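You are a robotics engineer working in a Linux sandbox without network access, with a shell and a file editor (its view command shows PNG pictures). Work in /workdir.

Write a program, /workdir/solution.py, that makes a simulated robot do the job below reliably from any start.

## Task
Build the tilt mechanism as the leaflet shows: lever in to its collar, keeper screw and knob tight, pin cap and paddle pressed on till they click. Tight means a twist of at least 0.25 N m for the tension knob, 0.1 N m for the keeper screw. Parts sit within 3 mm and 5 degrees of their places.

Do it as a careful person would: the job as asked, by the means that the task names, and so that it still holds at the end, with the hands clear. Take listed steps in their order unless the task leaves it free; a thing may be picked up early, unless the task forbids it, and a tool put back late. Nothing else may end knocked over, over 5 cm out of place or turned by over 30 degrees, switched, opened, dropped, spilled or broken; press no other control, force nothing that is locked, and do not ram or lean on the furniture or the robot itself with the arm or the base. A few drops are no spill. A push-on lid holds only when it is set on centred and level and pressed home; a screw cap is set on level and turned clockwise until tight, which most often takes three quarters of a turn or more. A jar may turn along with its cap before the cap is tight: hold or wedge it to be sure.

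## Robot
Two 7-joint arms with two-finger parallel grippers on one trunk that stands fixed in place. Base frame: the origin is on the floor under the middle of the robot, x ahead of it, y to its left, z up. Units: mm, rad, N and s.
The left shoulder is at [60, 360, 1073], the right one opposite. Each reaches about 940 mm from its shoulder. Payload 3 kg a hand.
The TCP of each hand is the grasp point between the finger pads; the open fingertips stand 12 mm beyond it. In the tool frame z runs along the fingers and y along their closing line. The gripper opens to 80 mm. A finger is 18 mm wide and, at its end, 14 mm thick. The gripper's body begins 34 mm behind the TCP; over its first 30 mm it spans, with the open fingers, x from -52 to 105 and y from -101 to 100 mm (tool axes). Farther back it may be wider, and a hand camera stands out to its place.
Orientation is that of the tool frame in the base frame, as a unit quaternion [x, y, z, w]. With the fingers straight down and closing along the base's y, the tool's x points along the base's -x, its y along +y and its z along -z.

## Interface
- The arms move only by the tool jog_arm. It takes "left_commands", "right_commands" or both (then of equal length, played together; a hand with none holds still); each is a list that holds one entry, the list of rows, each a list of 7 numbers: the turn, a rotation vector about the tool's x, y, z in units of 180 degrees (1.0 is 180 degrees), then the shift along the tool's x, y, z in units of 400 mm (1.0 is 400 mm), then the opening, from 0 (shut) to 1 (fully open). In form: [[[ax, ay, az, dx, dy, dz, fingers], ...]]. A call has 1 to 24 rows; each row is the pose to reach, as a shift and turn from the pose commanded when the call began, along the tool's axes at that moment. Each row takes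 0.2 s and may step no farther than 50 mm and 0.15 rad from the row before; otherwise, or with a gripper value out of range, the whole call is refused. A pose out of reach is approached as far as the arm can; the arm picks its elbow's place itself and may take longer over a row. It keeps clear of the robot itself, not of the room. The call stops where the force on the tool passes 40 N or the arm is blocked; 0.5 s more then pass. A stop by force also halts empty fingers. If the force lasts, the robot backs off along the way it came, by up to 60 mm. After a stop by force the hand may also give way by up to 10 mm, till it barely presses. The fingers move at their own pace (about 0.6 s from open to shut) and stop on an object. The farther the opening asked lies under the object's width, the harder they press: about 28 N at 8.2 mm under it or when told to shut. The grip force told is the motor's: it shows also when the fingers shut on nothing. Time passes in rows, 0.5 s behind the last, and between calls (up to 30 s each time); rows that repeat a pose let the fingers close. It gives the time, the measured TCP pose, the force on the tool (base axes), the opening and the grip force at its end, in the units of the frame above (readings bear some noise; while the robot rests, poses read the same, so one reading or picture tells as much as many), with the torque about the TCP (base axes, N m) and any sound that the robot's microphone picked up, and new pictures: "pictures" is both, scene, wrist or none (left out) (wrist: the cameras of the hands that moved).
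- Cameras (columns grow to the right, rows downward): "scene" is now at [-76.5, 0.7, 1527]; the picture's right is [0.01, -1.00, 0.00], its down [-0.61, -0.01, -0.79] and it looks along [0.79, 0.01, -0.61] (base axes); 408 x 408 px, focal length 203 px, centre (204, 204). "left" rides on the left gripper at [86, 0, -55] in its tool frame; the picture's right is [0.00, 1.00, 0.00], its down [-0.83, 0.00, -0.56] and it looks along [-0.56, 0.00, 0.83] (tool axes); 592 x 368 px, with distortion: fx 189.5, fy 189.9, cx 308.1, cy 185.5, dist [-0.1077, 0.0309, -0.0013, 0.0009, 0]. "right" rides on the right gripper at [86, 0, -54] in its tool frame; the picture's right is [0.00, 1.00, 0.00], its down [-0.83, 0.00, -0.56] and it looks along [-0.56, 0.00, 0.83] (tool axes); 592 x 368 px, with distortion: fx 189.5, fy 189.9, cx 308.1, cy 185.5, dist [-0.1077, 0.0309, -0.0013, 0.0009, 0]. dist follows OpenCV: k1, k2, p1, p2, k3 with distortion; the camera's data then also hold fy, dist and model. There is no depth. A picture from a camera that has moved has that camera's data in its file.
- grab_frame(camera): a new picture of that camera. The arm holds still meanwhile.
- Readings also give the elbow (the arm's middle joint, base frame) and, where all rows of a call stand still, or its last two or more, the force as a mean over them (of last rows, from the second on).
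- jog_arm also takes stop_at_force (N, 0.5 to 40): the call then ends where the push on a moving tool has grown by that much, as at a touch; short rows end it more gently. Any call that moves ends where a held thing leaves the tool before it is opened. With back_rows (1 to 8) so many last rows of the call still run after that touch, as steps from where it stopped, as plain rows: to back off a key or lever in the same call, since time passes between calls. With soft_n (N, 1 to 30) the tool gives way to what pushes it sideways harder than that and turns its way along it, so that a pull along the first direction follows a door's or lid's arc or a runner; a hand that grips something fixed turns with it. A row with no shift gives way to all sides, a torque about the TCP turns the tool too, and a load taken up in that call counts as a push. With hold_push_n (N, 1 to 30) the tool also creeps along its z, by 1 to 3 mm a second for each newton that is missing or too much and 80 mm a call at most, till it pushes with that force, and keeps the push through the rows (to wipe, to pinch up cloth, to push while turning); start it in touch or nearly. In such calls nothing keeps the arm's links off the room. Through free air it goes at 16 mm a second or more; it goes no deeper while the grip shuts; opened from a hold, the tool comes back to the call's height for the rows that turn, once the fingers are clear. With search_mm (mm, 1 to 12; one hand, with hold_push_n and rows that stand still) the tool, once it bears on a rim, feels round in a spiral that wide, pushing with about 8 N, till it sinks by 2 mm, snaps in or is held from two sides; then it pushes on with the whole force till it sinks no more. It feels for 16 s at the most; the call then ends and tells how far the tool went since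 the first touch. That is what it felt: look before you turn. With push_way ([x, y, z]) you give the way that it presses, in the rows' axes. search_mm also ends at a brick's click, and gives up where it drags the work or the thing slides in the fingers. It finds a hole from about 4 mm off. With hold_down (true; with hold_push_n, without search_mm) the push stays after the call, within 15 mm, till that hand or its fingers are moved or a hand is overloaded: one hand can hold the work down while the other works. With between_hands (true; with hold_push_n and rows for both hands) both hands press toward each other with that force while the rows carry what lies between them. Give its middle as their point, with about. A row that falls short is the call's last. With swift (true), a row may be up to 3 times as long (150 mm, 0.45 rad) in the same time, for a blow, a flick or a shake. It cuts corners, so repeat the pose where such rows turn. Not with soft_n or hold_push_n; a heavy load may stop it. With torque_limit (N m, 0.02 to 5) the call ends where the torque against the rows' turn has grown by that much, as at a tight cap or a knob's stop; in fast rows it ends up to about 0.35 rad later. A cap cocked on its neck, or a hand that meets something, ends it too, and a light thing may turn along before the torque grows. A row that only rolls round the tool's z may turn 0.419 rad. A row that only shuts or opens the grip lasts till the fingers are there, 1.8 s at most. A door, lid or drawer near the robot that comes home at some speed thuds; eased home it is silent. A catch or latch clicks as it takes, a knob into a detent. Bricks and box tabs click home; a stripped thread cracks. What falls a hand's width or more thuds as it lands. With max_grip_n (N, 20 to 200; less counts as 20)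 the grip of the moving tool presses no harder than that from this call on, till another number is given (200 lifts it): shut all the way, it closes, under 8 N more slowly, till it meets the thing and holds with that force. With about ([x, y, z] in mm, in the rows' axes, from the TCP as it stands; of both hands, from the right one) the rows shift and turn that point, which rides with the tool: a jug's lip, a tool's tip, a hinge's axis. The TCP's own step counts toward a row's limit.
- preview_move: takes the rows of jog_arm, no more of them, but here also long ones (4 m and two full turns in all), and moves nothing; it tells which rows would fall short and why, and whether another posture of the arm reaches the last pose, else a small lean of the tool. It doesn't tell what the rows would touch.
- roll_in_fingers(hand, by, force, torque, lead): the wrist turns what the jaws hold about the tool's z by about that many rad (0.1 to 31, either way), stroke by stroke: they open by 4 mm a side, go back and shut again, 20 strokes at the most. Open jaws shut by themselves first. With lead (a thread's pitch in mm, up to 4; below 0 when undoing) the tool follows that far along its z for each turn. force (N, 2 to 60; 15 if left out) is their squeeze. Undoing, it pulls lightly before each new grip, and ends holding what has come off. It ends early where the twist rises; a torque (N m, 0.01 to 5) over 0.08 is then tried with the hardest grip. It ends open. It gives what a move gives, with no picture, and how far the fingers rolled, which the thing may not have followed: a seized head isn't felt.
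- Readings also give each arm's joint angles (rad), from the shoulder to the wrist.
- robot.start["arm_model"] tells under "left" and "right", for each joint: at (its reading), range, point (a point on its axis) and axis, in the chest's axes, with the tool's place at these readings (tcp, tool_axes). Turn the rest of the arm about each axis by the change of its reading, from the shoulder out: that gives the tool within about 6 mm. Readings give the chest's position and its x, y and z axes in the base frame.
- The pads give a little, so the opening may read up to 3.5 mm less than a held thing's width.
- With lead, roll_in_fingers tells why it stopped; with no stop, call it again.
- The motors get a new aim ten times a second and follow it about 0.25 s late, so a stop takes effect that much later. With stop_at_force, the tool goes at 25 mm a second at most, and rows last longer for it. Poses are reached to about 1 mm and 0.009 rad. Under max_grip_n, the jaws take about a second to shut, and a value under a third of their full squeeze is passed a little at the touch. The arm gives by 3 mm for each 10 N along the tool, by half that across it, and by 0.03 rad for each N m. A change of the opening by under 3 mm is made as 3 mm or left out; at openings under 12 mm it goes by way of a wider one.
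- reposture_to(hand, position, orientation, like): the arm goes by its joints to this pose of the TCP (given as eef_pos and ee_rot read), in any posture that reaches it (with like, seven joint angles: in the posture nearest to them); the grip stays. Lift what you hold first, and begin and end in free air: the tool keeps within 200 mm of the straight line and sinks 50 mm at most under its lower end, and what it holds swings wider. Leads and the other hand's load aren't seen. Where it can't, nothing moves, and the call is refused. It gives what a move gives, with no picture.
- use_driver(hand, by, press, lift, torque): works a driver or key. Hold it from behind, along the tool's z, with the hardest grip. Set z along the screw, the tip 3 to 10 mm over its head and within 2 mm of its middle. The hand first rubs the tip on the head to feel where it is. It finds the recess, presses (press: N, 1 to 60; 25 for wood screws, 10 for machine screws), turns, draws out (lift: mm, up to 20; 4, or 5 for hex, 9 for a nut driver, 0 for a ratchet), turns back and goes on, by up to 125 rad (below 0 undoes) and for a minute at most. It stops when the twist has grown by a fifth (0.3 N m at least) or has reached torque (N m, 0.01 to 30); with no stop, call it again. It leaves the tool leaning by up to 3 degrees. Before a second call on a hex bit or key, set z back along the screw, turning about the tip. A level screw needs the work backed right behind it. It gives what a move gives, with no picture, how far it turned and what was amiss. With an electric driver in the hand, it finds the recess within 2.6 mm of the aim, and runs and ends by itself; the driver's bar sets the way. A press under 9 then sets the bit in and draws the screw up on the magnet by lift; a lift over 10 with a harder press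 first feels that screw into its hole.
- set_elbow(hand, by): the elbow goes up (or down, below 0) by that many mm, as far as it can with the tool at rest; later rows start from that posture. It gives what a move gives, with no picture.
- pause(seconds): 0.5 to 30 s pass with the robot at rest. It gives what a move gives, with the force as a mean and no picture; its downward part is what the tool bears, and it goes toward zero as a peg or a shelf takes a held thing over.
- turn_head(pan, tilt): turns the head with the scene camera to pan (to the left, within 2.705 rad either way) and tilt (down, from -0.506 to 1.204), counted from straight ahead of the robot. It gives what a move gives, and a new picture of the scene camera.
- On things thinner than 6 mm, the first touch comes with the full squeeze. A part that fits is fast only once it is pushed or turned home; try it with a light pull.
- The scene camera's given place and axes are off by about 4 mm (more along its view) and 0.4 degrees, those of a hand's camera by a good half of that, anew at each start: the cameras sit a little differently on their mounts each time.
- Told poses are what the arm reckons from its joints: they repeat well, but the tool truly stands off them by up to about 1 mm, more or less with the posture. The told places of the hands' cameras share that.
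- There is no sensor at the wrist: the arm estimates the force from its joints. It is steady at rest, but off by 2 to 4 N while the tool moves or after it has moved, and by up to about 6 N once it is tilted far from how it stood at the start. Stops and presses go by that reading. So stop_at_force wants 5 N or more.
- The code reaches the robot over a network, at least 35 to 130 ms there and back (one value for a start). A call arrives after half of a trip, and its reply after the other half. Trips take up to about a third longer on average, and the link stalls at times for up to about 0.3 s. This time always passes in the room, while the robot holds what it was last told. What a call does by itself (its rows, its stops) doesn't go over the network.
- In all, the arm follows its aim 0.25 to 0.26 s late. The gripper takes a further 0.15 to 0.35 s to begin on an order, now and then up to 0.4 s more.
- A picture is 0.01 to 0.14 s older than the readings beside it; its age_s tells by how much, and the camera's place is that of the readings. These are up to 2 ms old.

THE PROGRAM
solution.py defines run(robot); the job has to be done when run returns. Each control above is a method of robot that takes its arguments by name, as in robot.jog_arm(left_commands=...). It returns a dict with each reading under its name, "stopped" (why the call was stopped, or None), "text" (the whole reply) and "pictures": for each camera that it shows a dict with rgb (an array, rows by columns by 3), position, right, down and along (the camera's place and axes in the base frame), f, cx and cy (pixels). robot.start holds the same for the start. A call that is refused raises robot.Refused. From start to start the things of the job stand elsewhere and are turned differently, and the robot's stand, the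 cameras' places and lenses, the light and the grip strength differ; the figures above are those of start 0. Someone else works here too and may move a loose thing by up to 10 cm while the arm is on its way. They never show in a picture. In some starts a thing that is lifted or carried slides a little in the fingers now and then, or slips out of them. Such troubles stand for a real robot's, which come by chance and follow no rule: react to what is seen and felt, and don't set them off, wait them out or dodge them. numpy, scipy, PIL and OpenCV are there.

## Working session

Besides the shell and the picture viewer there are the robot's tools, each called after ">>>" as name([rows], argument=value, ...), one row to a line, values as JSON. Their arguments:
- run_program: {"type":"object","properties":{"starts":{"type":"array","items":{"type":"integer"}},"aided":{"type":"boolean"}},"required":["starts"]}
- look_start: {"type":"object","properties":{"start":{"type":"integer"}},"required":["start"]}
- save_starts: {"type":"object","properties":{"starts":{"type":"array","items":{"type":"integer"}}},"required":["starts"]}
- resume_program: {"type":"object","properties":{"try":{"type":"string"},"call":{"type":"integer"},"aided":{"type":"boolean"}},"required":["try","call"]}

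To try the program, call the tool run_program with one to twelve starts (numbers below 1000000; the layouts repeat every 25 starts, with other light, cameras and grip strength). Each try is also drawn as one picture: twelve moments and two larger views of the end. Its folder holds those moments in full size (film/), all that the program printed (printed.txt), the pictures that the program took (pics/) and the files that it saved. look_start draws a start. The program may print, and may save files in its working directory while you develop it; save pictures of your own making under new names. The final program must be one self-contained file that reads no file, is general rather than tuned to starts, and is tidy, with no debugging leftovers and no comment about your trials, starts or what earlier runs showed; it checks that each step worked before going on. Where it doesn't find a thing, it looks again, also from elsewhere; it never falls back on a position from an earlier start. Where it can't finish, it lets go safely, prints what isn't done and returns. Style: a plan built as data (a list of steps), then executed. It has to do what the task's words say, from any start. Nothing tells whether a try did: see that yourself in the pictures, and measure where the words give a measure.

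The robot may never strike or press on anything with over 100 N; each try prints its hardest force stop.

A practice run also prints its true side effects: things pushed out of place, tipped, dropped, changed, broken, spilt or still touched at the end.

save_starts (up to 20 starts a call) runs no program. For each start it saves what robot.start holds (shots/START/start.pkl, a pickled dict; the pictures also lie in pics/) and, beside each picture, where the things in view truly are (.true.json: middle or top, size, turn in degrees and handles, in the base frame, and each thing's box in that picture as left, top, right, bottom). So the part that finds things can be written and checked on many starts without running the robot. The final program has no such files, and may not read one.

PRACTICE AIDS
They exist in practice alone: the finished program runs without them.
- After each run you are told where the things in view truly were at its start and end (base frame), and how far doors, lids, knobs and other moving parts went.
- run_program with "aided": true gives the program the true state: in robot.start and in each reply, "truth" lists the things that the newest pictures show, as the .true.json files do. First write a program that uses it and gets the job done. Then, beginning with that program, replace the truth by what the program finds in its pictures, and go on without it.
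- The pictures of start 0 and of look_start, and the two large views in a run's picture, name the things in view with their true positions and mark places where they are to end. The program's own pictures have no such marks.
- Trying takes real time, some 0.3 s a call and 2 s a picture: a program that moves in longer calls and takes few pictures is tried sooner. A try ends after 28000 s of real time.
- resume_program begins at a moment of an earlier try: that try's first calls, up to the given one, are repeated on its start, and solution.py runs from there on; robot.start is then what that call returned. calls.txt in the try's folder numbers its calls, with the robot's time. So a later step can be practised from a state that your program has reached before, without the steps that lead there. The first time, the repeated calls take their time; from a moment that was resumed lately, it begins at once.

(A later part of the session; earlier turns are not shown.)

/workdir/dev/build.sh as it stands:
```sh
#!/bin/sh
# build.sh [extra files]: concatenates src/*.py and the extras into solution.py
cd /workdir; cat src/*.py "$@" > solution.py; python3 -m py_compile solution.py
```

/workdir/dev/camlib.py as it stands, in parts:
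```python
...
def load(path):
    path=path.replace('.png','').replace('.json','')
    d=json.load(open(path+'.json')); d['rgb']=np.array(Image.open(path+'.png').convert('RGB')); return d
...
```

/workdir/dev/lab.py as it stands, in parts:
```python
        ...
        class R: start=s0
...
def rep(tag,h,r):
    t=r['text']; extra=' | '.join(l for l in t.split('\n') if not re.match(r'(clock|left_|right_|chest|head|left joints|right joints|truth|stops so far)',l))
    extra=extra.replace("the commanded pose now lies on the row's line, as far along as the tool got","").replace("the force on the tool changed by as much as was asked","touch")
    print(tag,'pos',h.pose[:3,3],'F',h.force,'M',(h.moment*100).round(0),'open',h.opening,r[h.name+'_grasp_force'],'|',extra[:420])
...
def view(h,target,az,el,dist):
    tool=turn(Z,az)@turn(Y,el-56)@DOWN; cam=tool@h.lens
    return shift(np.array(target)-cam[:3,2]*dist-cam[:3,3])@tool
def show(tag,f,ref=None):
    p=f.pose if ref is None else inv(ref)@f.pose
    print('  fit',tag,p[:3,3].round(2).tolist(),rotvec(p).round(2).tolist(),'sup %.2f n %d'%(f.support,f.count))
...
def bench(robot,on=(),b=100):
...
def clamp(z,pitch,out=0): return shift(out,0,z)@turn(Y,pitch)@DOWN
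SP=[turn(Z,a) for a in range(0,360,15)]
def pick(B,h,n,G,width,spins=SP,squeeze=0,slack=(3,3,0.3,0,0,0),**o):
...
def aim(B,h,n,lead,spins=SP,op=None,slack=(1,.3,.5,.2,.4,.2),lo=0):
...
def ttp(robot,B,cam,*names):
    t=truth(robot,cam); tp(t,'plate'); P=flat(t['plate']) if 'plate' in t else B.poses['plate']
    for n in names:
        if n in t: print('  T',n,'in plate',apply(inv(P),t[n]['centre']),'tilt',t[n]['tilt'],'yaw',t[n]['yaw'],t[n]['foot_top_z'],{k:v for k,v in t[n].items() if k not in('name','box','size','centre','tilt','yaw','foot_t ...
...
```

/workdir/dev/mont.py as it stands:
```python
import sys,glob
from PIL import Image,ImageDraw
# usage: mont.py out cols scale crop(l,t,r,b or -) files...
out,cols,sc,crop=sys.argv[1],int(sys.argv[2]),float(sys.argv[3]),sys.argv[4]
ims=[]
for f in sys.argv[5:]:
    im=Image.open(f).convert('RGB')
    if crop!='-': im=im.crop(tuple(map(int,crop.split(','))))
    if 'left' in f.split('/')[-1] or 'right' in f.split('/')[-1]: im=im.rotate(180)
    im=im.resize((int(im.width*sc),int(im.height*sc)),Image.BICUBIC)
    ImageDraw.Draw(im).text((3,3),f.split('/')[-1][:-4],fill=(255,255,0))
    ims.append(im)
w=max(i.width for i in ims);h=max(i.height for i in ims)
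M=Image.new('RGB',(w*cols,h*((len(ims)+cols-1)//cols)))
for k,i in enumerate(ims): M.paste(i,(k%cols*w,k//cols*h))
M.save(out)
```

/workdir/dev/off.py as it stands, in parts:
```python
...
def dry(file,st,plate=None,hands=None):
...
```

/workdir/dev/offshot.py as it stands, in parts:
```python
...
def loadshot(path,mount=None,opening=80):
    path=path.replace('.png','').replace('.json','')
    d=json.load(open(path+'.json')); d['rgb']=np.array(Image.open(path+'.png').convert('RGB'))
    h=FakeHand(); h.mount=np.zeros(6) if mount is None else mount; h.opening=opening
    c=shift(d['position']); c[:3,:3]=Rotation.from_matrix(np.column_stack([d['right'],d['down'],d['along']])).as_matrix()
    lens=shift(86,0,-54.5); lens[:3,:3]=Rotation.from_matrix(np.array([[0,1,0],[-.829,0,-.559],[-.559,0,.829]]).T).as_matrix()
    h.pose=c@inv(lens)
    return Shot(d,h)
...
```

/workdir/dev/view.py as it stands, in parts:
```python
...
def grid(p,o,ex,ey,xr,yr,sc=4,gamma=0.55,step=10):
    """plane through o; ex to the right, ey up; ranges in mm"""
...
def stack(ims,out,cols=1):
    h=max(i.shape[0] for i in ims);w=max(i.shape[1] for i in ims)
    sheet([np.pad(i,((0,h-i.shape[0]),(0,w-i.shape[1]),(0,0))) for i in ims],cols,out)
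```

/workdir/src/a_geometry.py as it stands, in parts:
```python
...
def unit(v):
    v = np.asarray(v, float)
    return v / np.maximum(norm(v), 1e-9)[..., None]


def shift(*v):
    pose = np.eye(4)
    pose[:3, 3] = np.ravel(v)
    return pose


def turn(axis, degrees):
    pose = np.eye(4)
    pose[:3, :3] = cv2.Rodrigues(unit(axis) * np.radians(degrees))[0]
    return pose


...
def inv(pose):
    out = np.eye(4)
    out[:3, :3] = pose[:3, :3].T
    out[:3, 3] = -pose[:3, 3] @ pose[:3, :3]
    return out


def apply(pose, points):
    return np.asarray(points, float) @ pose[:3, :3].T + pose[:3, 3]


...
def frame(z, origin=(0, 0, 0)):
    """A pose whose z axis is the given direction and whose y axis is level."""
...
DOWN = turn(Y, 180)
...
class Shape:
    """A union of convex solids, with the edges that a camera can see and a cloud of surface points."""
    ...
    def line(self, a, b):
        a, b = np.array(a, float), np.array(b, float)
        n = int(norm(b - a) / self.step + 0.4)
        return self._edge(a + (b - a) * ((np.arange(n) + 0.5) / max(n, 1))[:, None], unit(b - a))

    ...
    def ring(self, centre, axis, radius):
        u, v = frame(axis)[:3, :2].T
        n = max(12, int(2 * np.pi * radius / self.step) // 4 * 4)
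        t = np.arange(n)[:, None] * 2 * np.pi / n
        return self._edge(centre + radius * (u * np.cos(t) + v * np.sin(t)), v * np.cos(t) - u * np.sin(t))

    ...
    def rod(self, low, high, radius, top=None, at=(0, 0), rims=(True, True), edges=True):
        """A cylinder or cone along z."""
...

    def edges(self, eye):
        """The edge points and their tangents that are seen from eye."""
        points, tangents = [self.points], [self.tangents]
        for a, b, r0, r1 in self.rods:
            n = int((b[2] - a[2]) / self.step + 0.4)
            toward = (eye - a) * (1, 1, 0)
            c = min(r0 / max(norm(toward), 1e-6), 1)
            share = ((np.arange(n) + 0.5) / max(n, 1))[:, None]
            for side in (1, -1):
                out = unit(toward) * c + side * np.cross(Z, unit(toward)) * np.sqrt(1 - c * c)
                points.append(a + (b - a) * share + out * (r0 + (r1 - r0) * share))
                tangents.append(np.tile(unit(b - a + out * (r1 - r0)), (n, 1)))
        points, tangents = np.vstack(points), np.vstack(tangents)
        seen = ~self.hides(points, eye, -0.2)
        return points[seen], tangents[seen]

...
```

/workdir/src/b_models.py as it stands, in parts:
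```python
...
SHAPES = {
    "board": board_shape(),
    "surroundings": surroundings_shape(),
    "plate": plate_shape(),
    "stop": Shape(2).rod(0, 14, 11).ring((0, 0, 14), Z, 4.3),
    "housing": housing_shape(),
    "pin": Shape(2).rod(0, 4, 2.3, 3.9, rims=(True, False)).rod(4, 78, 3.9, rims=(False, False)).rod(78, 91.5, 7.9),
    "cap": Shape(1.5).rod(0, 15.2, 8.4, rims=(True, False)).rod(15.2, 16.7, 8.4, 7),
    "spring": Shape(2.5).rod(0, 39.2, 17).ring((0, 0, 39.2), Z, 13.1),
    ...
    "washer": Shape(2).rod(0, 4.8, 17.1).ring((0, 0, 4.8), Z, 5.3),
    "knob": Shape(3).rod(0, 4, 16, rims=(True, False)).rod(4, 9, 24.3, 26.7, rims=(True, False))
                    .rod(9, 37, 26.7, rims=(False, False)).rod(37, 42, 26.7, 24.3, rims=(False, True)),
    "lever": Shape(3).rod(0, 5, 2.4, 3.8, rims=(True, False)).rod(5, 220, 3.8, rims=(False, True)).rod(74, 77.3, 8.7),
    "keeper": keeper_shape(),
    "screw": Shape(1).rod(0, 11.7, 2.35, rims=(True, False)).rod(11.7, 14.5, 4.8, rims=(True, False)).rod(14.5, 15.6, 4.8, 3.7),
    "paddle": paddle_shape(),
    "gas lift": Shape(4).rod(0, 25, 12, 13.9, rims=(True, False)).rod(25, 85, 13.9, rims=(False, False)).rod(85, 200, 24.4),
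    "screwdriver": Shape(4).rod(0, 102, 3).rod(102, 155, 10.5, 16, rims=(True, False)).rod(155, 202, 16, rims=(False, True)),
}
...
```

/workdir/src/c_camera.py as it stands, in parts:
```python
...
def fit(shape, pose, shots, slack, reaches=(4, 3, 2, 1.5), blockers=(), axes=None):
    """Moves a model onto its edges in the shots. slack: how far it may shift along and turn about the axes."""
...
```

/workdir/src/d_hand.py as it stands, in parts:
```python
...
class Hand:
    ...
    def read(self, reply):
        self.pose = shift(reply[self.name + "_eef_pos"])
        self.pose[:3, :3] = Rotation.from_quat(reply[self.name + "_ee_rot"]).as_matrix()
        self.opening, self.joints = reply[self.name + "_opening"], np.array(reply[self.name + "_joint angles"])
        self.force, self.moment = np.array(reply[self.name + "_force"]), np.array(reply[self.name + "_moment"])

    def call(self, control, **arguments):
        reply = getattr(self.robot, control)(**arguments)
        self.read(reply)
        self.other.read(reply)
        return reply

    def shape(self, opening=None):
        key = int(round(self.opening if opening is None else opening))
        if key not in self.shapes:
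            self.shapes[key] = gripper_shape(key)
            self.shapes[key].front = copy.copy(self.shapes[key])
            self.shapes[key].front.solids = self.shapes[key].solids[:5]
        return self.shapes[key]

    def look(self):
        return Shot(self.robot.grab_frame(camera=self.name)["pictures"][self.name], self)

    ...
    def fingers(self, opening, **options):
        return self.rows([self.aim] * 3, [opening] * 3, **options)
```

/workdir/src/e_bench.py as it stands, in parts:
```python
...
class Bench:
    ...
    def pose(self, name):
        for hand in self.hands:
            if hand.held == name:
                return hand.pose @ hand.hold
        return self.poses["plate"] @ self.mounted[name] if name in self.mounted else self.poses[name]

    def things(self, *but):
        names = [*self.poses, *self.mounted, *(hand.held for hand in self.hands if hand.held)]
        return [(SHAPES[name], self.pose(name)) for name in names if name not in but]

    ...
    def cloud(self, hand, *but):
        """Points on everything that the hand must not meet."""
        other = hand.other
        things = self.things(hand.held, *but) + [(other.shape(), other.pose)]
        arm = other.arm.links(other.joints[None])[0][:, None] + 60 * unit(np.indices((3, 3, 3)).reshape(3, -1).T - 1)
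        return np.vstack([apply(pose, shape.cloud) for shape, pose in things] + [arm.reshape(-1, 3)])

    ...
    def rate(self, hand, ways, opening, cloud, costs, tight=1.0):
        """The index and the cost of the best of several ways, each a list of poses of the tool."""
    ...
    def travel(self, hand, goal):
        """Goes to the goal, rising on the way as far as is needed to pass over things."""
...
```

>>> resume_program(try="021_start19", call=215, aided=true)

```text
start 19: the program ran to its end; ended at 798 s after 102 calls; force stops 0; side effects: none; picture: runs/022_start19/film.png
truly, at the start (base frame, mm): mechanism plate middle [790.0, 140.0, 790.0], turned -90.0 degrees; rubber stop middle [664.0, 470.0, 756.0], turned -90.0 degrees; rocker housing middle [695.0, 300.0, 787.0], turned -90.0 degrees; pivot pin middle [626.0, 421.0, 763.0], turned -180.0 degrees; tension spring middle [841.0, 361.0, 769.0], turned -8.0 degrees; spring sleeve middle [701.0, 560.0, 765.0], turned 137.0 degrees; spring washer middle [755.0, 425.0, 758.0], turned -90.0 degrees; height lever middle [621.0, -90.0, 763.0], turned -180.0 degrees; lever keeper middle [779.0, -214.0, 769.0], turned 77.0 degrees; short gas lift middle [682.0, -140.0, 777.0], turned 0.0 degrees; pin cap middle [795.0, -282.0, 757.0], turned 83.0 degrees; tension knob middle [784.0, 514.0, 770.0], turned -113.0 degrees; height paddle middle [763.0, -149.0, 757.0], turned 94.0 degrees; cross screwdriver middle [835.0, -150.0, 764.0], turned -90.0 degrees
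truly, at the end (base frame, mm): mechanism plate middle [689.0, 150.0, 790.0], turned -100.0 degrees; rocker housing middle [703.0, 147.0, 808.0], turned -100.0 degrees; pivot pin middle [695.0, 150.0, 791.0], turned 170.0 degrees; spring sleeve middle [754.0, 139.0, 792.0], turned 5.0 degrees; spring washer middle [753.0, 139.0, 816.0], turned -130.0 degrees; height lever middle [633.0, 90.0, 799.0], turned -5.0 degrees; lever keeper middle [624.0, 116.0, 808.0], turned -98.0 degrees; short gas lift middle [681.0, -140.0, 777.0], turned 0.0 degrees; tension knob middle [753.0, 139.0, 840.0], turned -17.0 degrees; keeper screw middle [607.0, 118.0, 804.0], turned 136.0 degrees; height paddle middle [763.0, -149.0, 757.0], turned 101.0 degrees; mechanism parts board middle [760.0, 100.0, 757.0], turned -90.0 degrees; cross screwdriver middle [835.0, -150.0, 764.0], turned -90.0 degrees
 [796.0, 812.0] keeper tilt 0
51 702.5 F [ 0.7 -5.6  0.6] Mz 0.14 9.0 43.2 None [] miss 2.5
52 706.2 F [ 1.2 -4.5  0.6] Mz 0.16 9.0 42.9 None [] miss 2.7
53 709.6 F [-0.2 -3.3  2.5] Mz 0.23 9.0 42.4 None [] miss 2.5
54 713.0 F [ 2.2 -4.7  1.9] Mz 0.24 9.0 42.5 None [] miss 2.4
55 716.2 F [-3.2 -5.8  2.9] Mz 0.23 9.0 42.8 None [] miss 2.4
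    screw [607.0, 119.0, 804.0] 141.0 0 [796.0, 812.0] keeper tilt 0
56 719.6 F [ 0.2 -3.8  2.1] Mz 0.15 9.0 42.6 None [] miss 2.8
57 723.0 F [ 0.2 -4.4  1.2] Mz 0.16 9.0 43.4 None [] miss 1.8
58 726.8 F [ 1.  -3.8 -0.4] Mz 0.03 9.0 42.6 None [] miss 1.6
59 730.4 F [-0.9 -3.6  0.8] Mz 0.12 9.4 43.0 None [] miss 1.3
60 733.4 F [-0.8 -5.5  0.5] Mz 0.20 9.4 43.0 None [] miss 1.6
    screw [607.0, 119.0, 804.0] 140.0 0 [796.0, 812.0] keeper tilt 0
61 736.4 F [-0.8 -3.2 -0.4] Mz -0.05 9.4 43.0 None [] miss 1.7
62 739.3 F [ 0.  -3.7  2.9] Mz 0.17 9.0 43.6 None [] miss 2.4
63 742.9 F [-0.1 -4.2  3.1] Mz 0.16 9.0 43.1 None [] miss 2.0
64 746.5 F [-0.2 -7.1  2.2] Mz -0.04 9.0 43.8 None [] miss 2.2
65 749.7 F [-1.2 -5.5  1.7] Mz -0.01 9.0 43.0 None [] miss 2.0
    screw [607.0, 119.0, 804.0] 139.0 0 [796.0, 812.0] keeper tilt 0
66 752.5 F [ 1.4 -4.  -0.1] Mz 0.15 9.0 43.3 None [] miss 2.1
67 755.9 F [ 1.3 -4.9  1.1] Mz 0.03 9.0 42.7 None [] miss 2.4
68 759.2 F [ 2.3 -4.2  0.3] Mz 0.10 9.0 42.4 None [] miss 2.6
69 762.8 F [-0.4 -5.5  2.3] Mz 0.09 9.0 43.3 None [] miss 2.1
70 766.0 F [-1.  -1.9  1.6] Mz 0.13 9.0 43.4 None [] miss 1.7
    screw [607.0, 119.0, 804.0] 138.0 0 [796.0, 812.0] keeper tilt 0
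71 768.8 F [-0.7 -5.5  2.4] Mz 0.05 9.0 43.0 None [] miss 2.4
72 772.2 F [-0.4 -3.4  0.8] Mz 0.08 9.0 43.3 None [] miss 2.2
73 775.6 F [-1.5 -7.2  3. ] Mz -0.06 9.0 42.7 None [] miss 2.1
74 779.0 F [-0.7 -4.3  1.5] Mz 0.14 9.0 43.3 None [] miss 2.1
75 782.6 F [-0.1 -3.4  1.3] Mz 0.09 9.0 43.4 None [] miss 2.3
    screw [607.0, 119.0, 804.0] 137.0 0 [796.0, 812.0] keeper tilt 0
76 785.9 F [-0.5 -4.5 -0.5] Mz 0.16 9.4 42.3 None [] miss 1.8
77 789.2 F [-1.  -4.   0.5] Mz 0.01 9.0 43.2 None [] miss 1.8
78 792.7 F [ 0.8 -2.6 -0.3] Mz 0.05 9.4 43.2 None [] miss 1.5
79 795.5 F [-0.3 -4.6  1.2] Mz 0.09 9.0 42.8 None [] miss 2.4
  T plate {'centre': [689.0, 150.0, 790.0], 'yaw': -100.0, 'tilt': 0, 'foot_top_z': [749.0, 831.0]}
  T screw in plate [-75.2 -45.8  55. ] tilt 0 yaw 136.0 [796.0, 812.0] {}
  T keeper in plate [-58.1 -44.8  59. ] tilt 0 yaw -98.0 [788.0, 828.0] {}
  T lever in plate [-44.7 -68.8  50. ] tilt 91 yaw -5.0 [786.0, 811.0] {}
```

```bash
cd /workdir; cut -c1-150 runs/022_start19/printed.txt | awk 'NR<30 || NR%3==0 || /screw/' | head -70; tail -16 runs/022_start19/printed.txt | cut -c1-170
```

```text
missing []
0 544.8 F [ 1.4 -3.7  0.4] Mz -0.03 9.4 42.9 None [] miss 1.5
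    screw [609.0, 119.0, 810.0] 67.0 0 [802.0, 818.0] keeper tilt 5
1 547.6 F [ 0.8 -2.3 -1. ] Mz -0.01 9.4 43.1 None [] miss 1.3
2 550.6 F [ 3.  -2.6  0.2] Mz 0.02 9.4 43.1 None [] miss 1.5
3 553.5 F [-0.1 -3.4  1.7] Mz 0.04 9.4 42.3 None [] miss 1.6
4 556.5 F [-0.6 -3.1  0.2] Mz 0.13 9.4 42.8 None [] miss 1.3
5 559.6 F [ 0.1 -1.9  0.4] Mz -0.05 9.4 43.1 None [] miss 1.1
    screw [609.0, 119.0, 809.0] 177.0 0 [801.0, 817.0] keeper tilt 5
6 562.5 F [-0.6 -2.5 -0.9] Mz 0.03 9.4 43.3 None [] miss 1.5
7 565.4 F [-0.7 -3.2 -1.3] Mz 0.01 9.8 42.9 None [] miss 1.1
8 568.4 F [-0.4 -3.4 -0.5] Mz 0.13 9.4 42.8 None [] miss 1.4
9 571.3 F [ 0.  -1.2 -0.5] Mz -0.04 9.4 43.7 None [] miss 1.4
10 574.1 F [ 1.1 -1.3  0.4] Mz 0.08 9.4 43.0 None [] miss 1.4
    screw [608.0, 119.0, 809.0] -76.0 0 [801.0, 817.0] keeper tilt 5
11 576.9 F [-0.6 -3.1  0.2] Mz -0.02 9.4 43.0 None [] miss 0.9
12 579.9 F [ 0.7 -4.7  0.2] Mz 0.03 9.4 43.1 None [] miss 1.6
13 582.6 F [ 1.1 -2.1  0.4] Mz 0.05 9.4 42.9 None [] miss 1.3
14 585.6 F [ 0.9 -3.8  0.3] Mz -0.02 9.4 42.8 None [] miss 1.0
15 588.7 F [-2.3 -4.6  0.7] Mz -0.01 9.4 43.1 None [] miss 0.9
    screw [608.0, 119.0, 808.0] 35.0 0 [800.0, 816.0] keeper tilt 5
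16 591.7 F [-0.7 -3.1  0.6] Mz 0.06 9.8 43.1 None [] miss 0.9
17 594.7 F [ 0.7 -2.  -0.3] Mz 0.05 9.4 43.1 None [] miss 0.9
18 597.6 F [-0.6 -3.9  0.6] Mz 0.05 9.4 43.4 None [] miss 1.4
19 600.4 F [-3.3 -2.6 -0.2] Mz 0.02 9.4 43.3 None [] miss 1.1
20 603.6 F [-3.  -3.   2.1] Mz 0.08 9.4 43.3 None [] miss 1.2
    screw [608.0, 119.0, 807.0] 146.0 0 [799.0, 815.0] keeper tilt 5
21 606.6 F [-2.5  1.6  0.1] Mz 0.11 9.4 42.5 None [] miss 1.3
22 609.5 F [-3.2 -0.9 -0.9] Mz -0.02 9.4 43.6 None [] miss 0.5
23 612.3 F [-4.1 -2.5  1.3] Mz -0.07 9.4 42.9 None [] miss 0.4
    screw [608.0, 119.0, 807.0] -105.0 0 [799.0, 815.0] keeper tilt 4
28 627.0 F [-3.2 -3.9 -0.1] Mz 0.05 9.4 43.2 None [] miss 0.7
    screw [607.0, 119.0, 806.0] 5.0 0 [798.0, 814.0] keeper tilt 4
33 642.4 F [-1.3 -4.6  1.6] Mz 0.00 9.4 42.8 None [] miss 2.3
    screw [608.0, 119.0, 805.0] 112.0 0 [797.0, 813.0] keeper tilt 1
38 658.4 F [-0.8 -3.8  0.6] Mz 0.03 9.4 42.4 None [] miss 1.7
    screw [607.0, 119.0, 805.0] -139.0 0 [797.0, 813.0] keeper tilt 0
43 674.7 F [ 1.3 -3.8  0.3] Mz 0.05 9.4 42.5 None [] miss 1.7
    screw [607.0, 119.0, 804.0] 146.0 0 [796.0, 812.0] keeper tilt 0
48 692.3 F [-2.2 -6.1  3.4] Mz 0.13 9.0 42.6 None [] miss 2.2
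    screw [607.0, 119.0, 804.0] 144.0 0 [796.0, 812.0] keeper tilt 0
53 709.6 F [-0.2 -3.3  2.5] Mz 0.23 9.0 42.4 None [] miss 2.5
    screw [607.0, 119.0, 804.0] 141.0 0 [796.0, 812.0] keeper tilt 0
58 726.8 F [ 1.  -3.8 -0.4] Mz 0.03 9.0 42.6 None [] miss 1.6
    screw [607.0, 119.0, 804.0] 140.0 0 [796.0, 812.0] keeper tilt 0
63 742.9 F [-0.1 -4.2  3.1] Mz 0.16 9.0 43.1 None [] miss 2.0
    screw [607.0, 119.0, 804.0] 139.0 0 [796.0, 812.0] keeper tilt 0
68 759.2 F [ 2.3 -4.2  0.3] Mz 0.10 9.0 42.4 None [] miss 2.6
    screw [607.0, 119.0, 804.0] 138.0 0 [796.0, 812.0] keeper tilt 0
73 775.6 F [-1.5 -7.2  3. ] Mz -0.06 9.0 42.7 None [] miss 2.1
    screw [607.0, 119.0, 804.0] 137.0 0 [796.0, 812.0] keeper tilt 0
78 792.7 F [ 0.8 -2.6 -0.3] Mz 0.05 9.4 43.2 None [] miss 1.5
  T screw in plate [-75.2 -45.8  55. ] tilt 0 yaw 136.0 [796.0, 812.0] {}
70 766.0 F [-1.  -1.9  1.6] Mz 0.13 9.0 43.4 None [] miss 1.7
    screw [607.0, 119.0, 804.0] 138.0 0 [796.0, 812.0] keeper tilt 0
71 768.8 F [-0.7 -5.5  2.4] Mz 0.05 9.0 43.0 None [] miss 2.4
72 772.2 F [-0.4 -3.4  0.8] Mz 0.08 9.0 43.3 None [] miss 2.2
73 775.6 F [-1.5 -7.2  3. ] Mz -0.06 9.0 42.7 None [] miss 2.1
74 779.0 F [-0.7 -4.3  1.5] Mz 0.14 9.0 43.3 None [] miss 2.1
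75 782.6 F [-0.1 -3.4  1.3] Mz 0.09 9.0 43.4 None [] miss 2.3
    screw [607.0, 119.0, 804.0] 137.0 0 [796.0, 812.0] keeper tilt 0
76 785.9 F [-0.5 -4.5 -0.5] Mz 0.16 9.4 42.3 None [] miss 1.8
77 789.2 F [-1.  -4.   0.5] Mz 0.01 9.0 43.2 None [] miss 1.8
78 792.7 F [ 0.8 -2.6 -0.3] Mz 0.05 9.4 43.2 None [] miss 1.5
79 795.5 F [-0.3 -4.6  1.2] Mz 0.09 9.0 42.8 None [] miss 2.4
  T plate {'centre': [689.0, 150.0, 790.0], 'yaw': -100.0, 'tilt': 0, 'foot_top_z': [749.0, 831.0]}
  T screw in plate [-75.2 -45.8  55. ] tilt 0 yaw 136.0 [796.0, 812.0] {}
  T keeper in plate [-58.1 -44.8  59. ] tilt 0 yaw -98.0 [788.0, 828.0] {}
  T lever in plate [-44.7 -68.8  50. ] tilt 91 yaw -5.0 [786.0, 811.0] {}
```

```bash
cd /workdir
cat > tmp/a.py <<'E'
exec(open('dev/off.py').read()); exec(open('dev/offshot.py').read())
mL,mR=pickle.load(open('tmp/mount19.pkl','rb'))
import os
fs=[f'runs/005_start19/pics/{i}_right' for i in range(125,131) if os.path.exists(f'runs/005_start19/pics/{i}_right.png')]
S=[loadshot(f,mR,80) for f in fs]
p=frame(Y,(835,-252,764)); f=fit(SHAPES['screwdriver'],p,S,(3,3,3,3,0,3),(6,4,3,2,1.5)); print(f.pose.round(3).tolist(),f.support)
import sys; sys.path.insert(0,'dev'); import view as V, camlib
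ims=[]
for g,s in zip(fs,S):
    pic=camlib.load(g); c=s.camera; pic.update(position=c[:3,3],right=c[:3,0],down=c[:3,1],along=c[:3,2])
    d=c[:3,3]-apply(f.pose,(0,0,150)); ax=f.pose[:3,2]; e=unit(np.cross(d,ax)); print(d)
    ims.append(V.grid(pic,f.pose[:3,3],ax,e,(-15,215),(-28,28),sc=7))
V.stack(ims,'tmp/o.png')
E
python3 tmp/a.py
```

```text
[[0.0, -1.0, 0.003, 836.042], [0.003, 0.003, 1.0, -251.373], [-1.0, 0.0, 0.003, 761.823], [0.0, 0.0, 0.0, 1.0]] 0.34409895260586004
[ -73.9 -162.2  142.6]
[-115.2  -50.2  116.2]
[ -37.5 -155.1  116.9]
```

View /workdir/tmp/o.png

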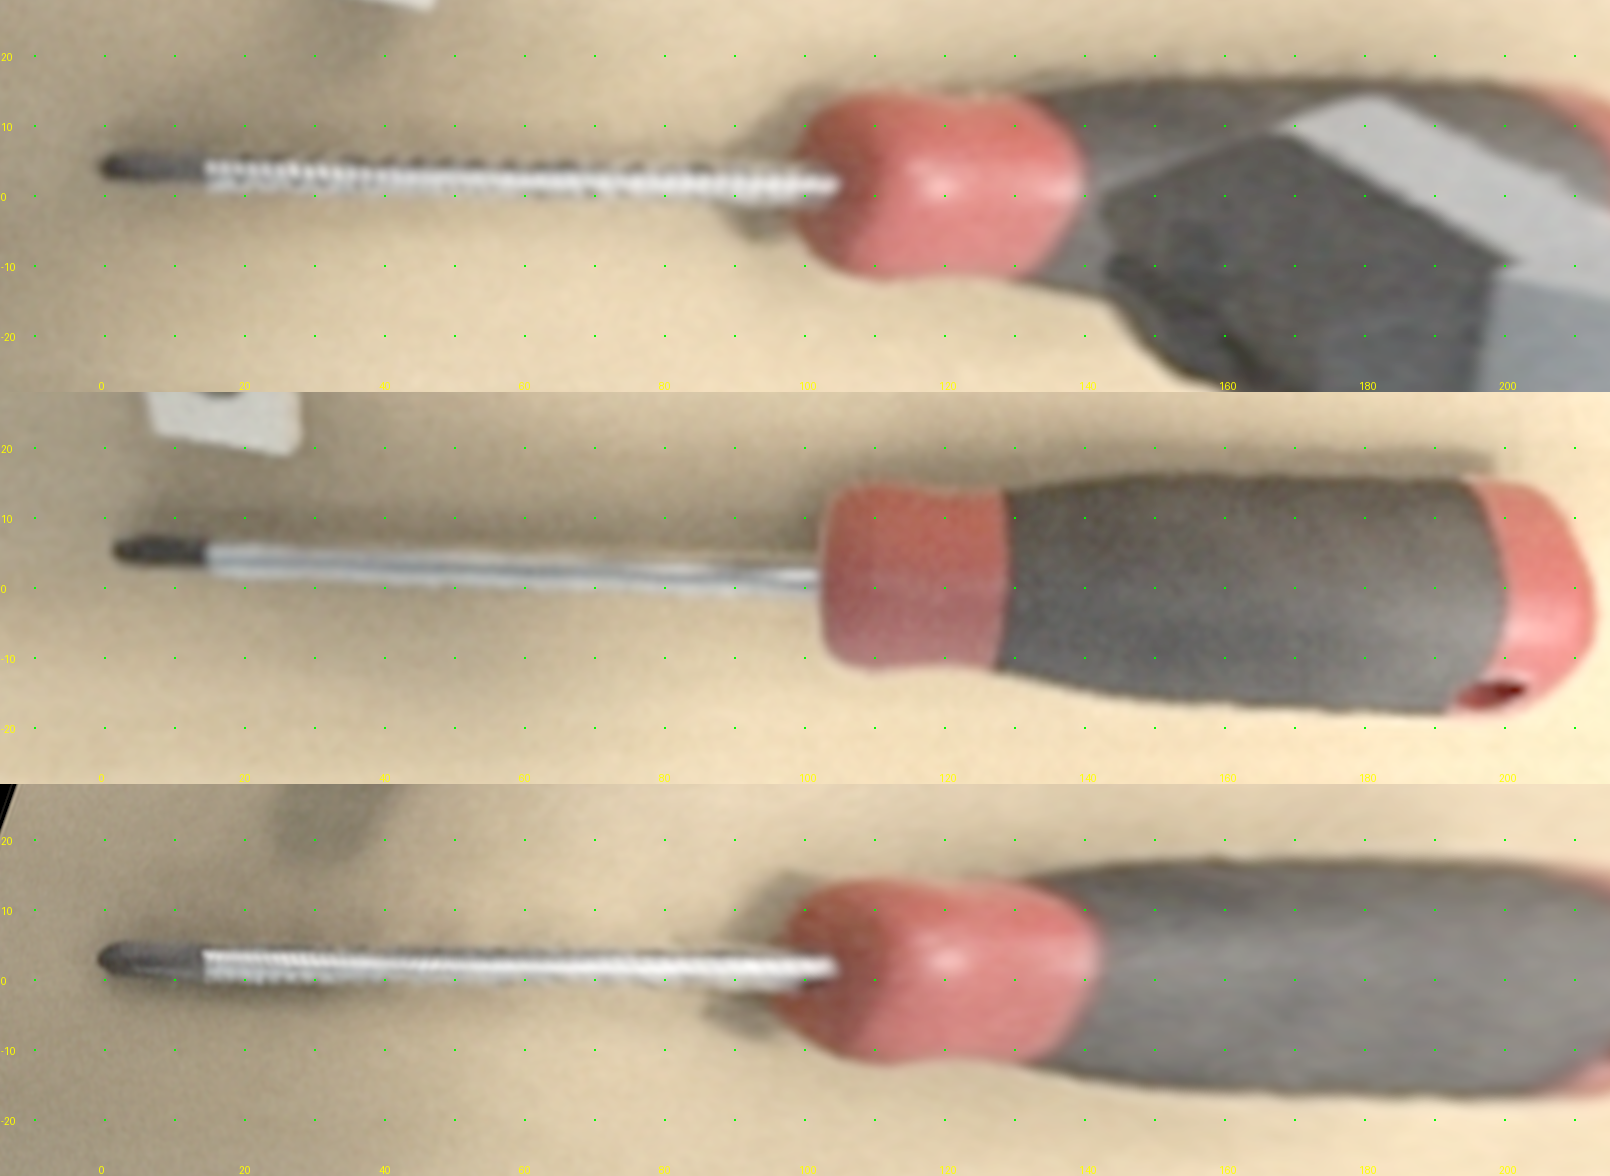

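```bash
cd /workdir; python3 - <<'E'
p='src/b_models.py'; s=open(p).read()
a=s.index('    "screwdriver": Shape'); b=s.index('\n',a)
s=s[:a]+'''    "screwdriver": Shape(3).turned((0, 1.2), (4, 2.3), (101, 2.3), (101, 10.3), (105, 12.7), (124, 12.5), (150, 16),
                                   (194, 16.8), (203, 10)).ring((0, 0, 124), Z, 12.6).ring((0, 0, 190), Z, 16.8),'''+s[b:]
a=s.index('    "knob": Shape'); b=s.index('\n    "lever"',a)
s=s[:a]+'    "knob": Shape(3).turned((0, 16), (4, 16), (4, 24.3), (9, 26.7), (37, 26.7), (42, 24.3)),'+s[b:]
s=s.replace('Shape(2).rod(0, 4, 2.3, 3.9, rims=(True, False)).rod(4, 78, 3.9, rims=(False, False)).rod(78, 91.5, 7.9)','Shape(2).turned((0, 2.3), (4, 3.9), (78, 3.9), (78, 7.9), (91.5, 7.9))')
s=s.replace('Shape(1.5).rod(0, 15.2, 8.4, rims=(True, False)).rod(15.2, 16.7, 8.4, 7)','Shape(1.5).turned((0, 8.4), (15.2, 8.4), (16.7, 7))')
s=s.replace('Shape(3).rod(0, 5, 2.4, 3.8, rims=(True, False)).rod(5, 220, 3.8, rims=(False, True)).rod(74, 77.3, 8.7)','Shape(3).turned((0, 2.4), (5, 3.8), (74, 3.8), (74, 8.7), (77.3, 8.7), (77.3, 3.8), (220, 3.8))')
s=s.replace('Shape(1).rod(0, 11.7, 2.35, rims=(True, False)).rod(11.7, 14.5, 4.8, rims=(True, False)).rod(14.5, 15.6, 4.8, 3.7)','Shape(1).turned((0, 2.35), (11.7, 2.35), (11.7, 4.8), (14.5, 4.8), (15.6, 3.7))')
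s=s.replace('Shape(4).rod(0, 25, 12, 13.9, rims=(True, False)).rod(25, 85, 13.9, rims=(False, False)).rod(85, 200, 24.4)','Shape(4).turned((0, 12), (25, 13.9), (85, 13.9), (85, 24.4), (200, 24.4))')
open(p,'w').write(s)
p='src/a_geometry.py'; s=open(p).read()
s=s.replace('''    def edges(self, eye):''','''    def turned(self, *profile):
        """A solid of revolution about z through the given (height, radius) pairs."""
        profile = [(profile[0][0], 0), *profile, (profile[-1][0], 0)]
        for before, (z0, r0), (z1, r1), after in zip(profile, profile[1:], profile[2:], profile[3:]):
            if z1 > z0:
                self.rod(z0, z1, r0, r1, rims=(before[0] == z0 and before[1] < r0, after[0] == z1 and after[1] < r1))
        return self

    def edges(self, eye):''')
open(p,'w').write(s)
E
cat > dev/exp11.py <<'E'

def heard(r): return [l for l in r['text'].split('\n') if 'heard' in l]
def run(robot):
    B=bench(robot,['stop','housing','pin','cap','spring','sleeve','washer','knob','lever','keeper','screw']); L,R=B.hands
    P=shift(690.69,150.76,749)@turn(Z,-10.03); B.poses['plate']=P; B.mounted['screw']=shift(-75.3,-45,53.7)
    R.line(R.aim@shift(0,0,-50))
    n='screwdriver'; D=SHAPES[n]; B.poses[n]=frame((0,1,.04),(836,-251.4,757.5))
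    S7=[turn(Z,a) for a in np.arange(0,360,7.5)]
    pick(B,R,n,clamp(147,-90,-6),28,S7,slack=(2,2,1,1,0,2))
    home=shift(0,0,-25)@R.aim; home_hold=R.hold
    d=unit((0,1,1)); T=shift(570,-20,1010); T[:3,:3]=np.column_stack([-d,np.cross((0,.7071068,-.7071068),-d),(0,.7071068,-.7071068)])
    B.travel(R,T); s=R.look(); f=fit(D,B.pose(n),[s],(1,.3,1,.3,2,.3),axes=R.pose); show('held',f,B.pose(n)); R.hold=inv(R.pose)@f.pose
    tools=[B.pose(n)@s@clamp(177,0) for s in SP]
    i,c=B.rate(L,[[t@shift(0,0,-k) for k in (0,25,50)] for t in tools],50,B.cloud(L),np.zeros(len(tools))); print('take',i,c)
    L.asked=50; B.travel(L,tools[i]@shift(0,0,-60)); s2=L.look(); s2.blockers.append((R.shape(),R.pose))
    f=fit(D,B.pose(n),[s2,s],(1.5,1.5,1.5,1,1,1)); show('from left',f,B.pose(n))
    r=L.line(f.pose@SP[i]@clamp(177,0),stop_at_force=8); r=L.fingers(0); rep('take',L,r); rep('  R',R,r)
    L.held,L.hold,R.held=n,inv(clamp(177,0)),None
    give=inv(L.pose)@R.pose; Lgive=L.aim
    R.fingers(50); R.line(R.aim@shift(0,0,-50)); s=L.look(); s2=R.look(); s2.blockers.append((L.shape(),L.pose))
    for sh in ([s],[s2],[s,s2]):
        f=fit(D,B.pose(n),sh,(1,.3,1.5,1,2,.1),axes=L.pose); show('in left',f,B.pose(n))
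    L.hold=inv(L.pose)@f.pose
    B.travel(R,view(R,apply(P,(-75,-45,80)),70,35,190))
    head=lambda: B.pose('screw')@shift(0,0,15.6)
    tools=[head()@s@shift(0,0,6)@inv(L.hold) for s in SP]
    i,c=B.rate(L,[[shift(0,0,k)@t for k in (0,25)] for t in tools],33,B.cloud(L),np.zeros(len(tools))); print('drive',i,c)
    B.travel(L,shift(0,0,25)@tools[i]); L.line(tools[i],stop_at_force=6); s=L.look(); s2=R.look()
    for sh in ([s],[s2],[s,s2]):
        f=fit(D,B.pose(n),sh,(1,.3,1.5,1,2,.1),axes=L.pose,blockers=B.things(n)); show('in left',f,B.pose(n))
        g=fit(SHAPES['plate'],P,sh,(2,2,1,0,0,1),axes=P,blockers=B.things('plate')); show('plate',g)
    L.hold=inv(L.pose)@f.pose; B.poses['plate']=g.pose
    L.line(head()@SP[i]@shift(0,0,5)@inv(L.hold),stop_at_force=6); print('joints',L.joints)
    for k in range(3):
        r=L.call('use_driver',hand='left',by=60,press=10,lift=4,torque=0.3); rep('drive %.0f'%r['clock'],L,r); print(r['stopped'],{k:v for k,v in r.items() if not k.startswith(('left','right','text','truth','chest','pict'))}); ttp(robot,B,'right','screw','keeper',n); L.look(); L.aim=L.pose
        if r['stopped']: break
    L.line(shift(0,0,40)@L.pose,stop_at_force=10)
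E
python3 -c "
exec(open('dev/off.py').read().replace(\"'pause','roll\",\"'use_driver','pause','roll\")); dry('dev/exp11.py',19,(691,150,-10),{'right':shift(608,119,825)@turn(Z,5)@DOWN})" && dev/build.sh dev/lab.py dev/exp11.py
```

```text
missing []
pick screwdriver 47 1.2534688278132644
take 22 0.8645908074901294Traceback (most recent call last):
  File "<string>", line 2, in <module>
    exec(open('dev/off.py').read().replace("'pause','roll","'use_driver','pause','roll")); dry('dev/exp11.py',19,(691,150,-10),{'right':shift(608,119,825)@turn(Z,5)@DOWN})
                                                                                           ~~~^^^^^^^^^^^^^^^^^^^^^^^^^^^^^^^^^^^^^^^^^^^^^^^^^^^^^^^^^^^^^^^^^^^^^^^^^^^^^
  File "<string>", line 67, in dry
  File "<string>", line 24, in run
  File "<string>", line 775, in travel
Trouble: the right hand has no free way
```

```bash
cd /workdir; python3 - <<'E'
p='dev/exp11.py'; s=open(p).read()
s=s.replace("    B.travel(R,view(R,apply(P,(-75,-45,80)),70,35,190))","    R.line(shift(0,-130,-20)@R.aim); B.travel(R,view(R,apply(P,(-75,-45,80)),70,35,230))")
open(p,'w').write(s)
E
python3 -c "
exec(open('dev/off.py').read().replace(\"'pause','roll\",\"'use_driver','pause','roll\")); dry('dev/exp11.py',19,(691,150,-10),{'right':shift(608,119,825)@turn(Z,5)@DOWN})" && dev/build.sh dev/lab.py dev/exp11.py
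```

```text
missing []
pick screwdriver 47 1.2534688278132644
take 22 0.8645908074901294
drive 17 0.5854901099653539Traceback (most recent call last):
  File "<string>", line 2, in <module>
    exec(open('dev/off.py').read().replace("'pause','roll","'use_driver','pause','roll")); dry('dev/exp11.py',19,(691,150,-10),{'right':shift(608,119,825)@turn(Z,5)@DOWN})
                                                                                           ~~~^^^^^^^^^^^^^^^^^^^^^^^^^^^^^^^^^^^^^^^^^^^^^^^^^^^^^^^^^^^^^^^^^^^^^^^^^^^^^
  File "<string>", line 67, in dry
  File "<string>", line 28, in run
  File "<string>", line 775, in travel
Trouble: the left hand has no free way
```

```bash
cd /workdir; python3 - <<'E'
p='dev/exp11.py'; s=open(p).read()
s=s.replace("; B.travel(R,view(R,apply(P,(-75,-45,80)),70,35,230))","")
s=s.replace("L.line(tools[i],stop_at_force=6); s=L.look()","L.line(tools[i],stop_at_force=6); B.travel(R,view(R,apply(P,(-75,-45,80)),70,35,230)); s=L.look()")
open(p,'w').write(s)
E
python3 -c "
exec(open('dev/off.py').read().replace(\"'pause','roll\",\"'use_driver','pause','roll\")); dry('dev/exp11.py',19,(691,150,-10),{'right':shift(608,119,825)@turn(Z,5)@DOWN})" && dev/build.sh dev/lab.py dev/exp11.py
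```

```text
missing []
pick screwdriver 47 1.2534688278132644
take 22 0.8645908074901294
drive 23 -0.29731219055361024
joints [ 0.3  0.2  0.1  2.  -0.   1.  -0. ]
the twist {'stopped': 'the twist', 'clock': np.float64(49.59250326281692)}
dry ok 51.792503262816915 29
```

>>> resume_program(try="021_start19", call=215, aided=true)

```text
start 19: the program crashed; ended at 581 s after 22 calls; force stops 0; side effects: tilt driver is still touched; picture: runs/023_start19/film.png
truly, at the start (base frame, mm): mechanism plate middle [790.0, 140.0, 790.0], turned -90.0 degrees; rubber stop middle [664.0, 470.0, 756.0], turned -90.0 degrees; rocker housing middle [695.0, 300.0, 787.0], turned -90.0 degrees; pivot pin middle [626.0, 421.0, 763.0], turned -180.0 degrees; tension spring middle [841.0, 361.0, 769.0], turned -8.0 degrees; spring sleeve middle [701.0, 560.0, 765.0], turned 137.0 degrees; spring washer middle [755.0, 425.0, 758.0], turned -90.0 degrees; height lever middle [621.0, -90.0, 763.0], turned -180.0 degrees; lever keeper middle [779.0, -214.0, 769.0], turned 77.0 degrees; short gas lift middle [682.0, -140.0, 777.0], turned 0.0 degrees; pin cap middle [795.0, -282.0, 757.0], turned 83.0 degrees; tension knob middle [784.0, 514.0, 770.0], turned -113.0 degrees; height paddle middle [763.0, -149.0, 757.0], turned 94.0 degrees; cross screwdriver middle [835.0, -150.0, 764.0], turned -90.0 degrees
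truly, at the end (base frame, mm): mechanism plate middle [691.0, 150.0, 790.0], turned -100.0 degrees; rocker housing middle [705.0, 147.0, 808.0], turned -100.0 degrees; tension spring middle [755.0, 138.0, 794.0], turned -169.0 degrees; spring sleeve middle [756.0, 139.0, 792.0], turned 5.0 degrees; height lever middle [632.0, 91.0, 799.0], turned -7.0 degrees; lever keeper middle [625.0, 116.0, 808.0], turned -100.0 degrees; short gas lift middle [681.0, -140.0, 777.0], turned 0.0 degrees; pin cap middle [689.0, 107.0, 791.0], turned -10.0 degrees; tension knob middle [754.0, 139.0, 840.0], turned -18.0 degrees; keeper screw middle [609.0, 119.0, 810.0], turned 118.0 degrees; height paddle middle [763.0, -149.0, 757.0], turned 87.0 degrees; cross screwdriver middle [607.0, 120.0, 923.0], turned -159.0 degrees; mechanism parts board middle [760.0, 100.0, 757.0], turned -90.0 degrees
missing []
pick screwdriver 47 1.2534688278132644
  fit screwdriver [-1.11, 1.47, 0.01] [-67.29, 67.53, 70.3] sup 0.40 n 100
grip pos [ 835.3 -102.5  769.5] F [ 1.1 -0.6  0.2] M [ 8.  7. 15.] open 33.1 43.1 | 
  fit held [-0.97, -0.84, -0.24] [-0.25, 0.31, -0.02] sup 0.25 n 101
take 22 0.8686884104440508
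  fit from left [-0.49, 1.28, 0.11] [0.76, 0.43, 0.01] sup 0.34 n 167
take pos [ 571.5    4.5 1025.9] F [-1.3  0.8 -1.5] M [ -6. -36.   9.] open 33.1 43.5 | 
  R pos [ 570.5  -20.5 1009.8] F [ 0.4  1.3 -2.2] M [11.  2. 18.] open 33.1 42.3 | 
  fit in left [2.04, -1.02, -0.16] [-0.32, -0.65, 0.0] sup 0.22 n 89
  fit in left [-1.47, 0.09, 0.55] [0.04, 0.43, 0.0] sup 0.49 n 129
  fit in left [-3.0, -0.92, 0.38] [-0.29, 0.97, 0.0] sup 0.36 n 215
drive 23 -0.2968448912295163
Traceback (most recent call last):
  File "solution.py", line 916, in run
    B.travel(L,shift(0,0,25)@tools[i]); L.line(tools[i],stop_at_force=6); B.travel(R,view(R,apply(P,(-75,-45,80)),70,35,230)); s=L.look(); s2=R.look()
                                                                          ~~~~~~~~^^^^^^^^^^^^^^^^^^^^^^^^^^^^^^^^^^^^^^^^^^^
  File "solution.py", line 776, in travel
    self.follow(hand, best, cloud)
    ~~~~~~~~~~~^^^^^^^^^^^^^^^^^^^
  File "solution.py", line 756, in follow
    raise Trouble(f"the {hand.name} hand did not get through: {reply['stopped'] or 'out of reach'}")
<run_path>.Trouble: the right hand did not get through: out of reach
```

```bash
cd /workdir; cut -c1-420 $(ls -d runs/* | tail -1)/printed.txt | head -40
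```

```text
missing []
pick screwdriver 47 1.2534688278132644
  fit screwdriver [-1.11, 1.47, 0.01] [-67.29, 67.53, 70.3] sup 0.40 n 100
grip pos [ 835.3 -102.5  769.5] F [ 1.1 -0.6  0.2] M [ 8.  7. 15.] open 33.1 43.1 | 
  fit held [-0.97, -0.84, -0.24] [-0.25, 0.31, -0.02] sup 0.25 n 101
take 22 0.8686884104440508
  fit from left [-0.49, 1.28, 0.11] [0.76, 0.43, 0.01] sup 0.34 n 167
take pos [ 571.5    4.5 1025.9] F [-1.3  0.8 -1.5] M [ -6. -36.   9.] open 33.1 43.5 | 
  R pos [ 570.5  -20.5 1009.8] F [ 0.4  1.3 -2.2] M [11.  2. 18.] open 33.1 42.3 | 
  fit in left [2.04, -1.02, -0.16] [-0.32, -0.65, 0.0] sup 0.22 n 89
  fit in left [-1.47, 0.09, 0.55] [0.04, 0.43, 0.0] sup 0.49 n 129
  fit in left [-3.0, -0.92, 0.38] [-0.29, 0.97, 0.0] sup 0.36 n 215
drive 23 -0.2968448912295163
Traceback (most recent call last):
  File "solution.py", line 916, in run
    B.travel(L,shift(0,0,25)@tools[i]); L.line(tools[i],stop_at_force=6); B.travel(R,view(R,apply(P,(-75,-45,80)),70,35,230)); s=L.look(); s2=R.look()
                                                                          ~~~~~~~~^^^^^^^^^^^^^^^^^^^^^^^^^^^^^^^^^^^^^^^^^^^
  File "solution.py", line 776, in travel
    self.follow(hand, best, cloud)
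    ~~~~~~~~~~~^^^^^^^^^^^^^^^^^^^
  File "solution.py", line 756, in follow
    raise Trouble(f"the {hand.name} hand did not get through: {reply['stopped'] or 'out of reach'}")
<run_path>.Trouble: the right hand did not get through: out of reach
```

```bash
cd /workdir; ls runs/023_start19/pics/*.png | tail -7; ls runs/023_start19/pics/*.png | tail -5 | xargs python3 dev/mont.py tmp/o.png 3 1.1 - ; ls runs/023_start19/
```

```text
runs/023_start19/pics/263_scene.png
runs/023_start19/pics/266_right.png
runs/023_start19/pics/271_right.png
runs/023_start19/pics/273_left.png
runs/023_start19/pics/278_left.png
runs/023_start19/pics/279_right.png
calls.txt
film
film.png
pics
printed.txt
solution.py
```

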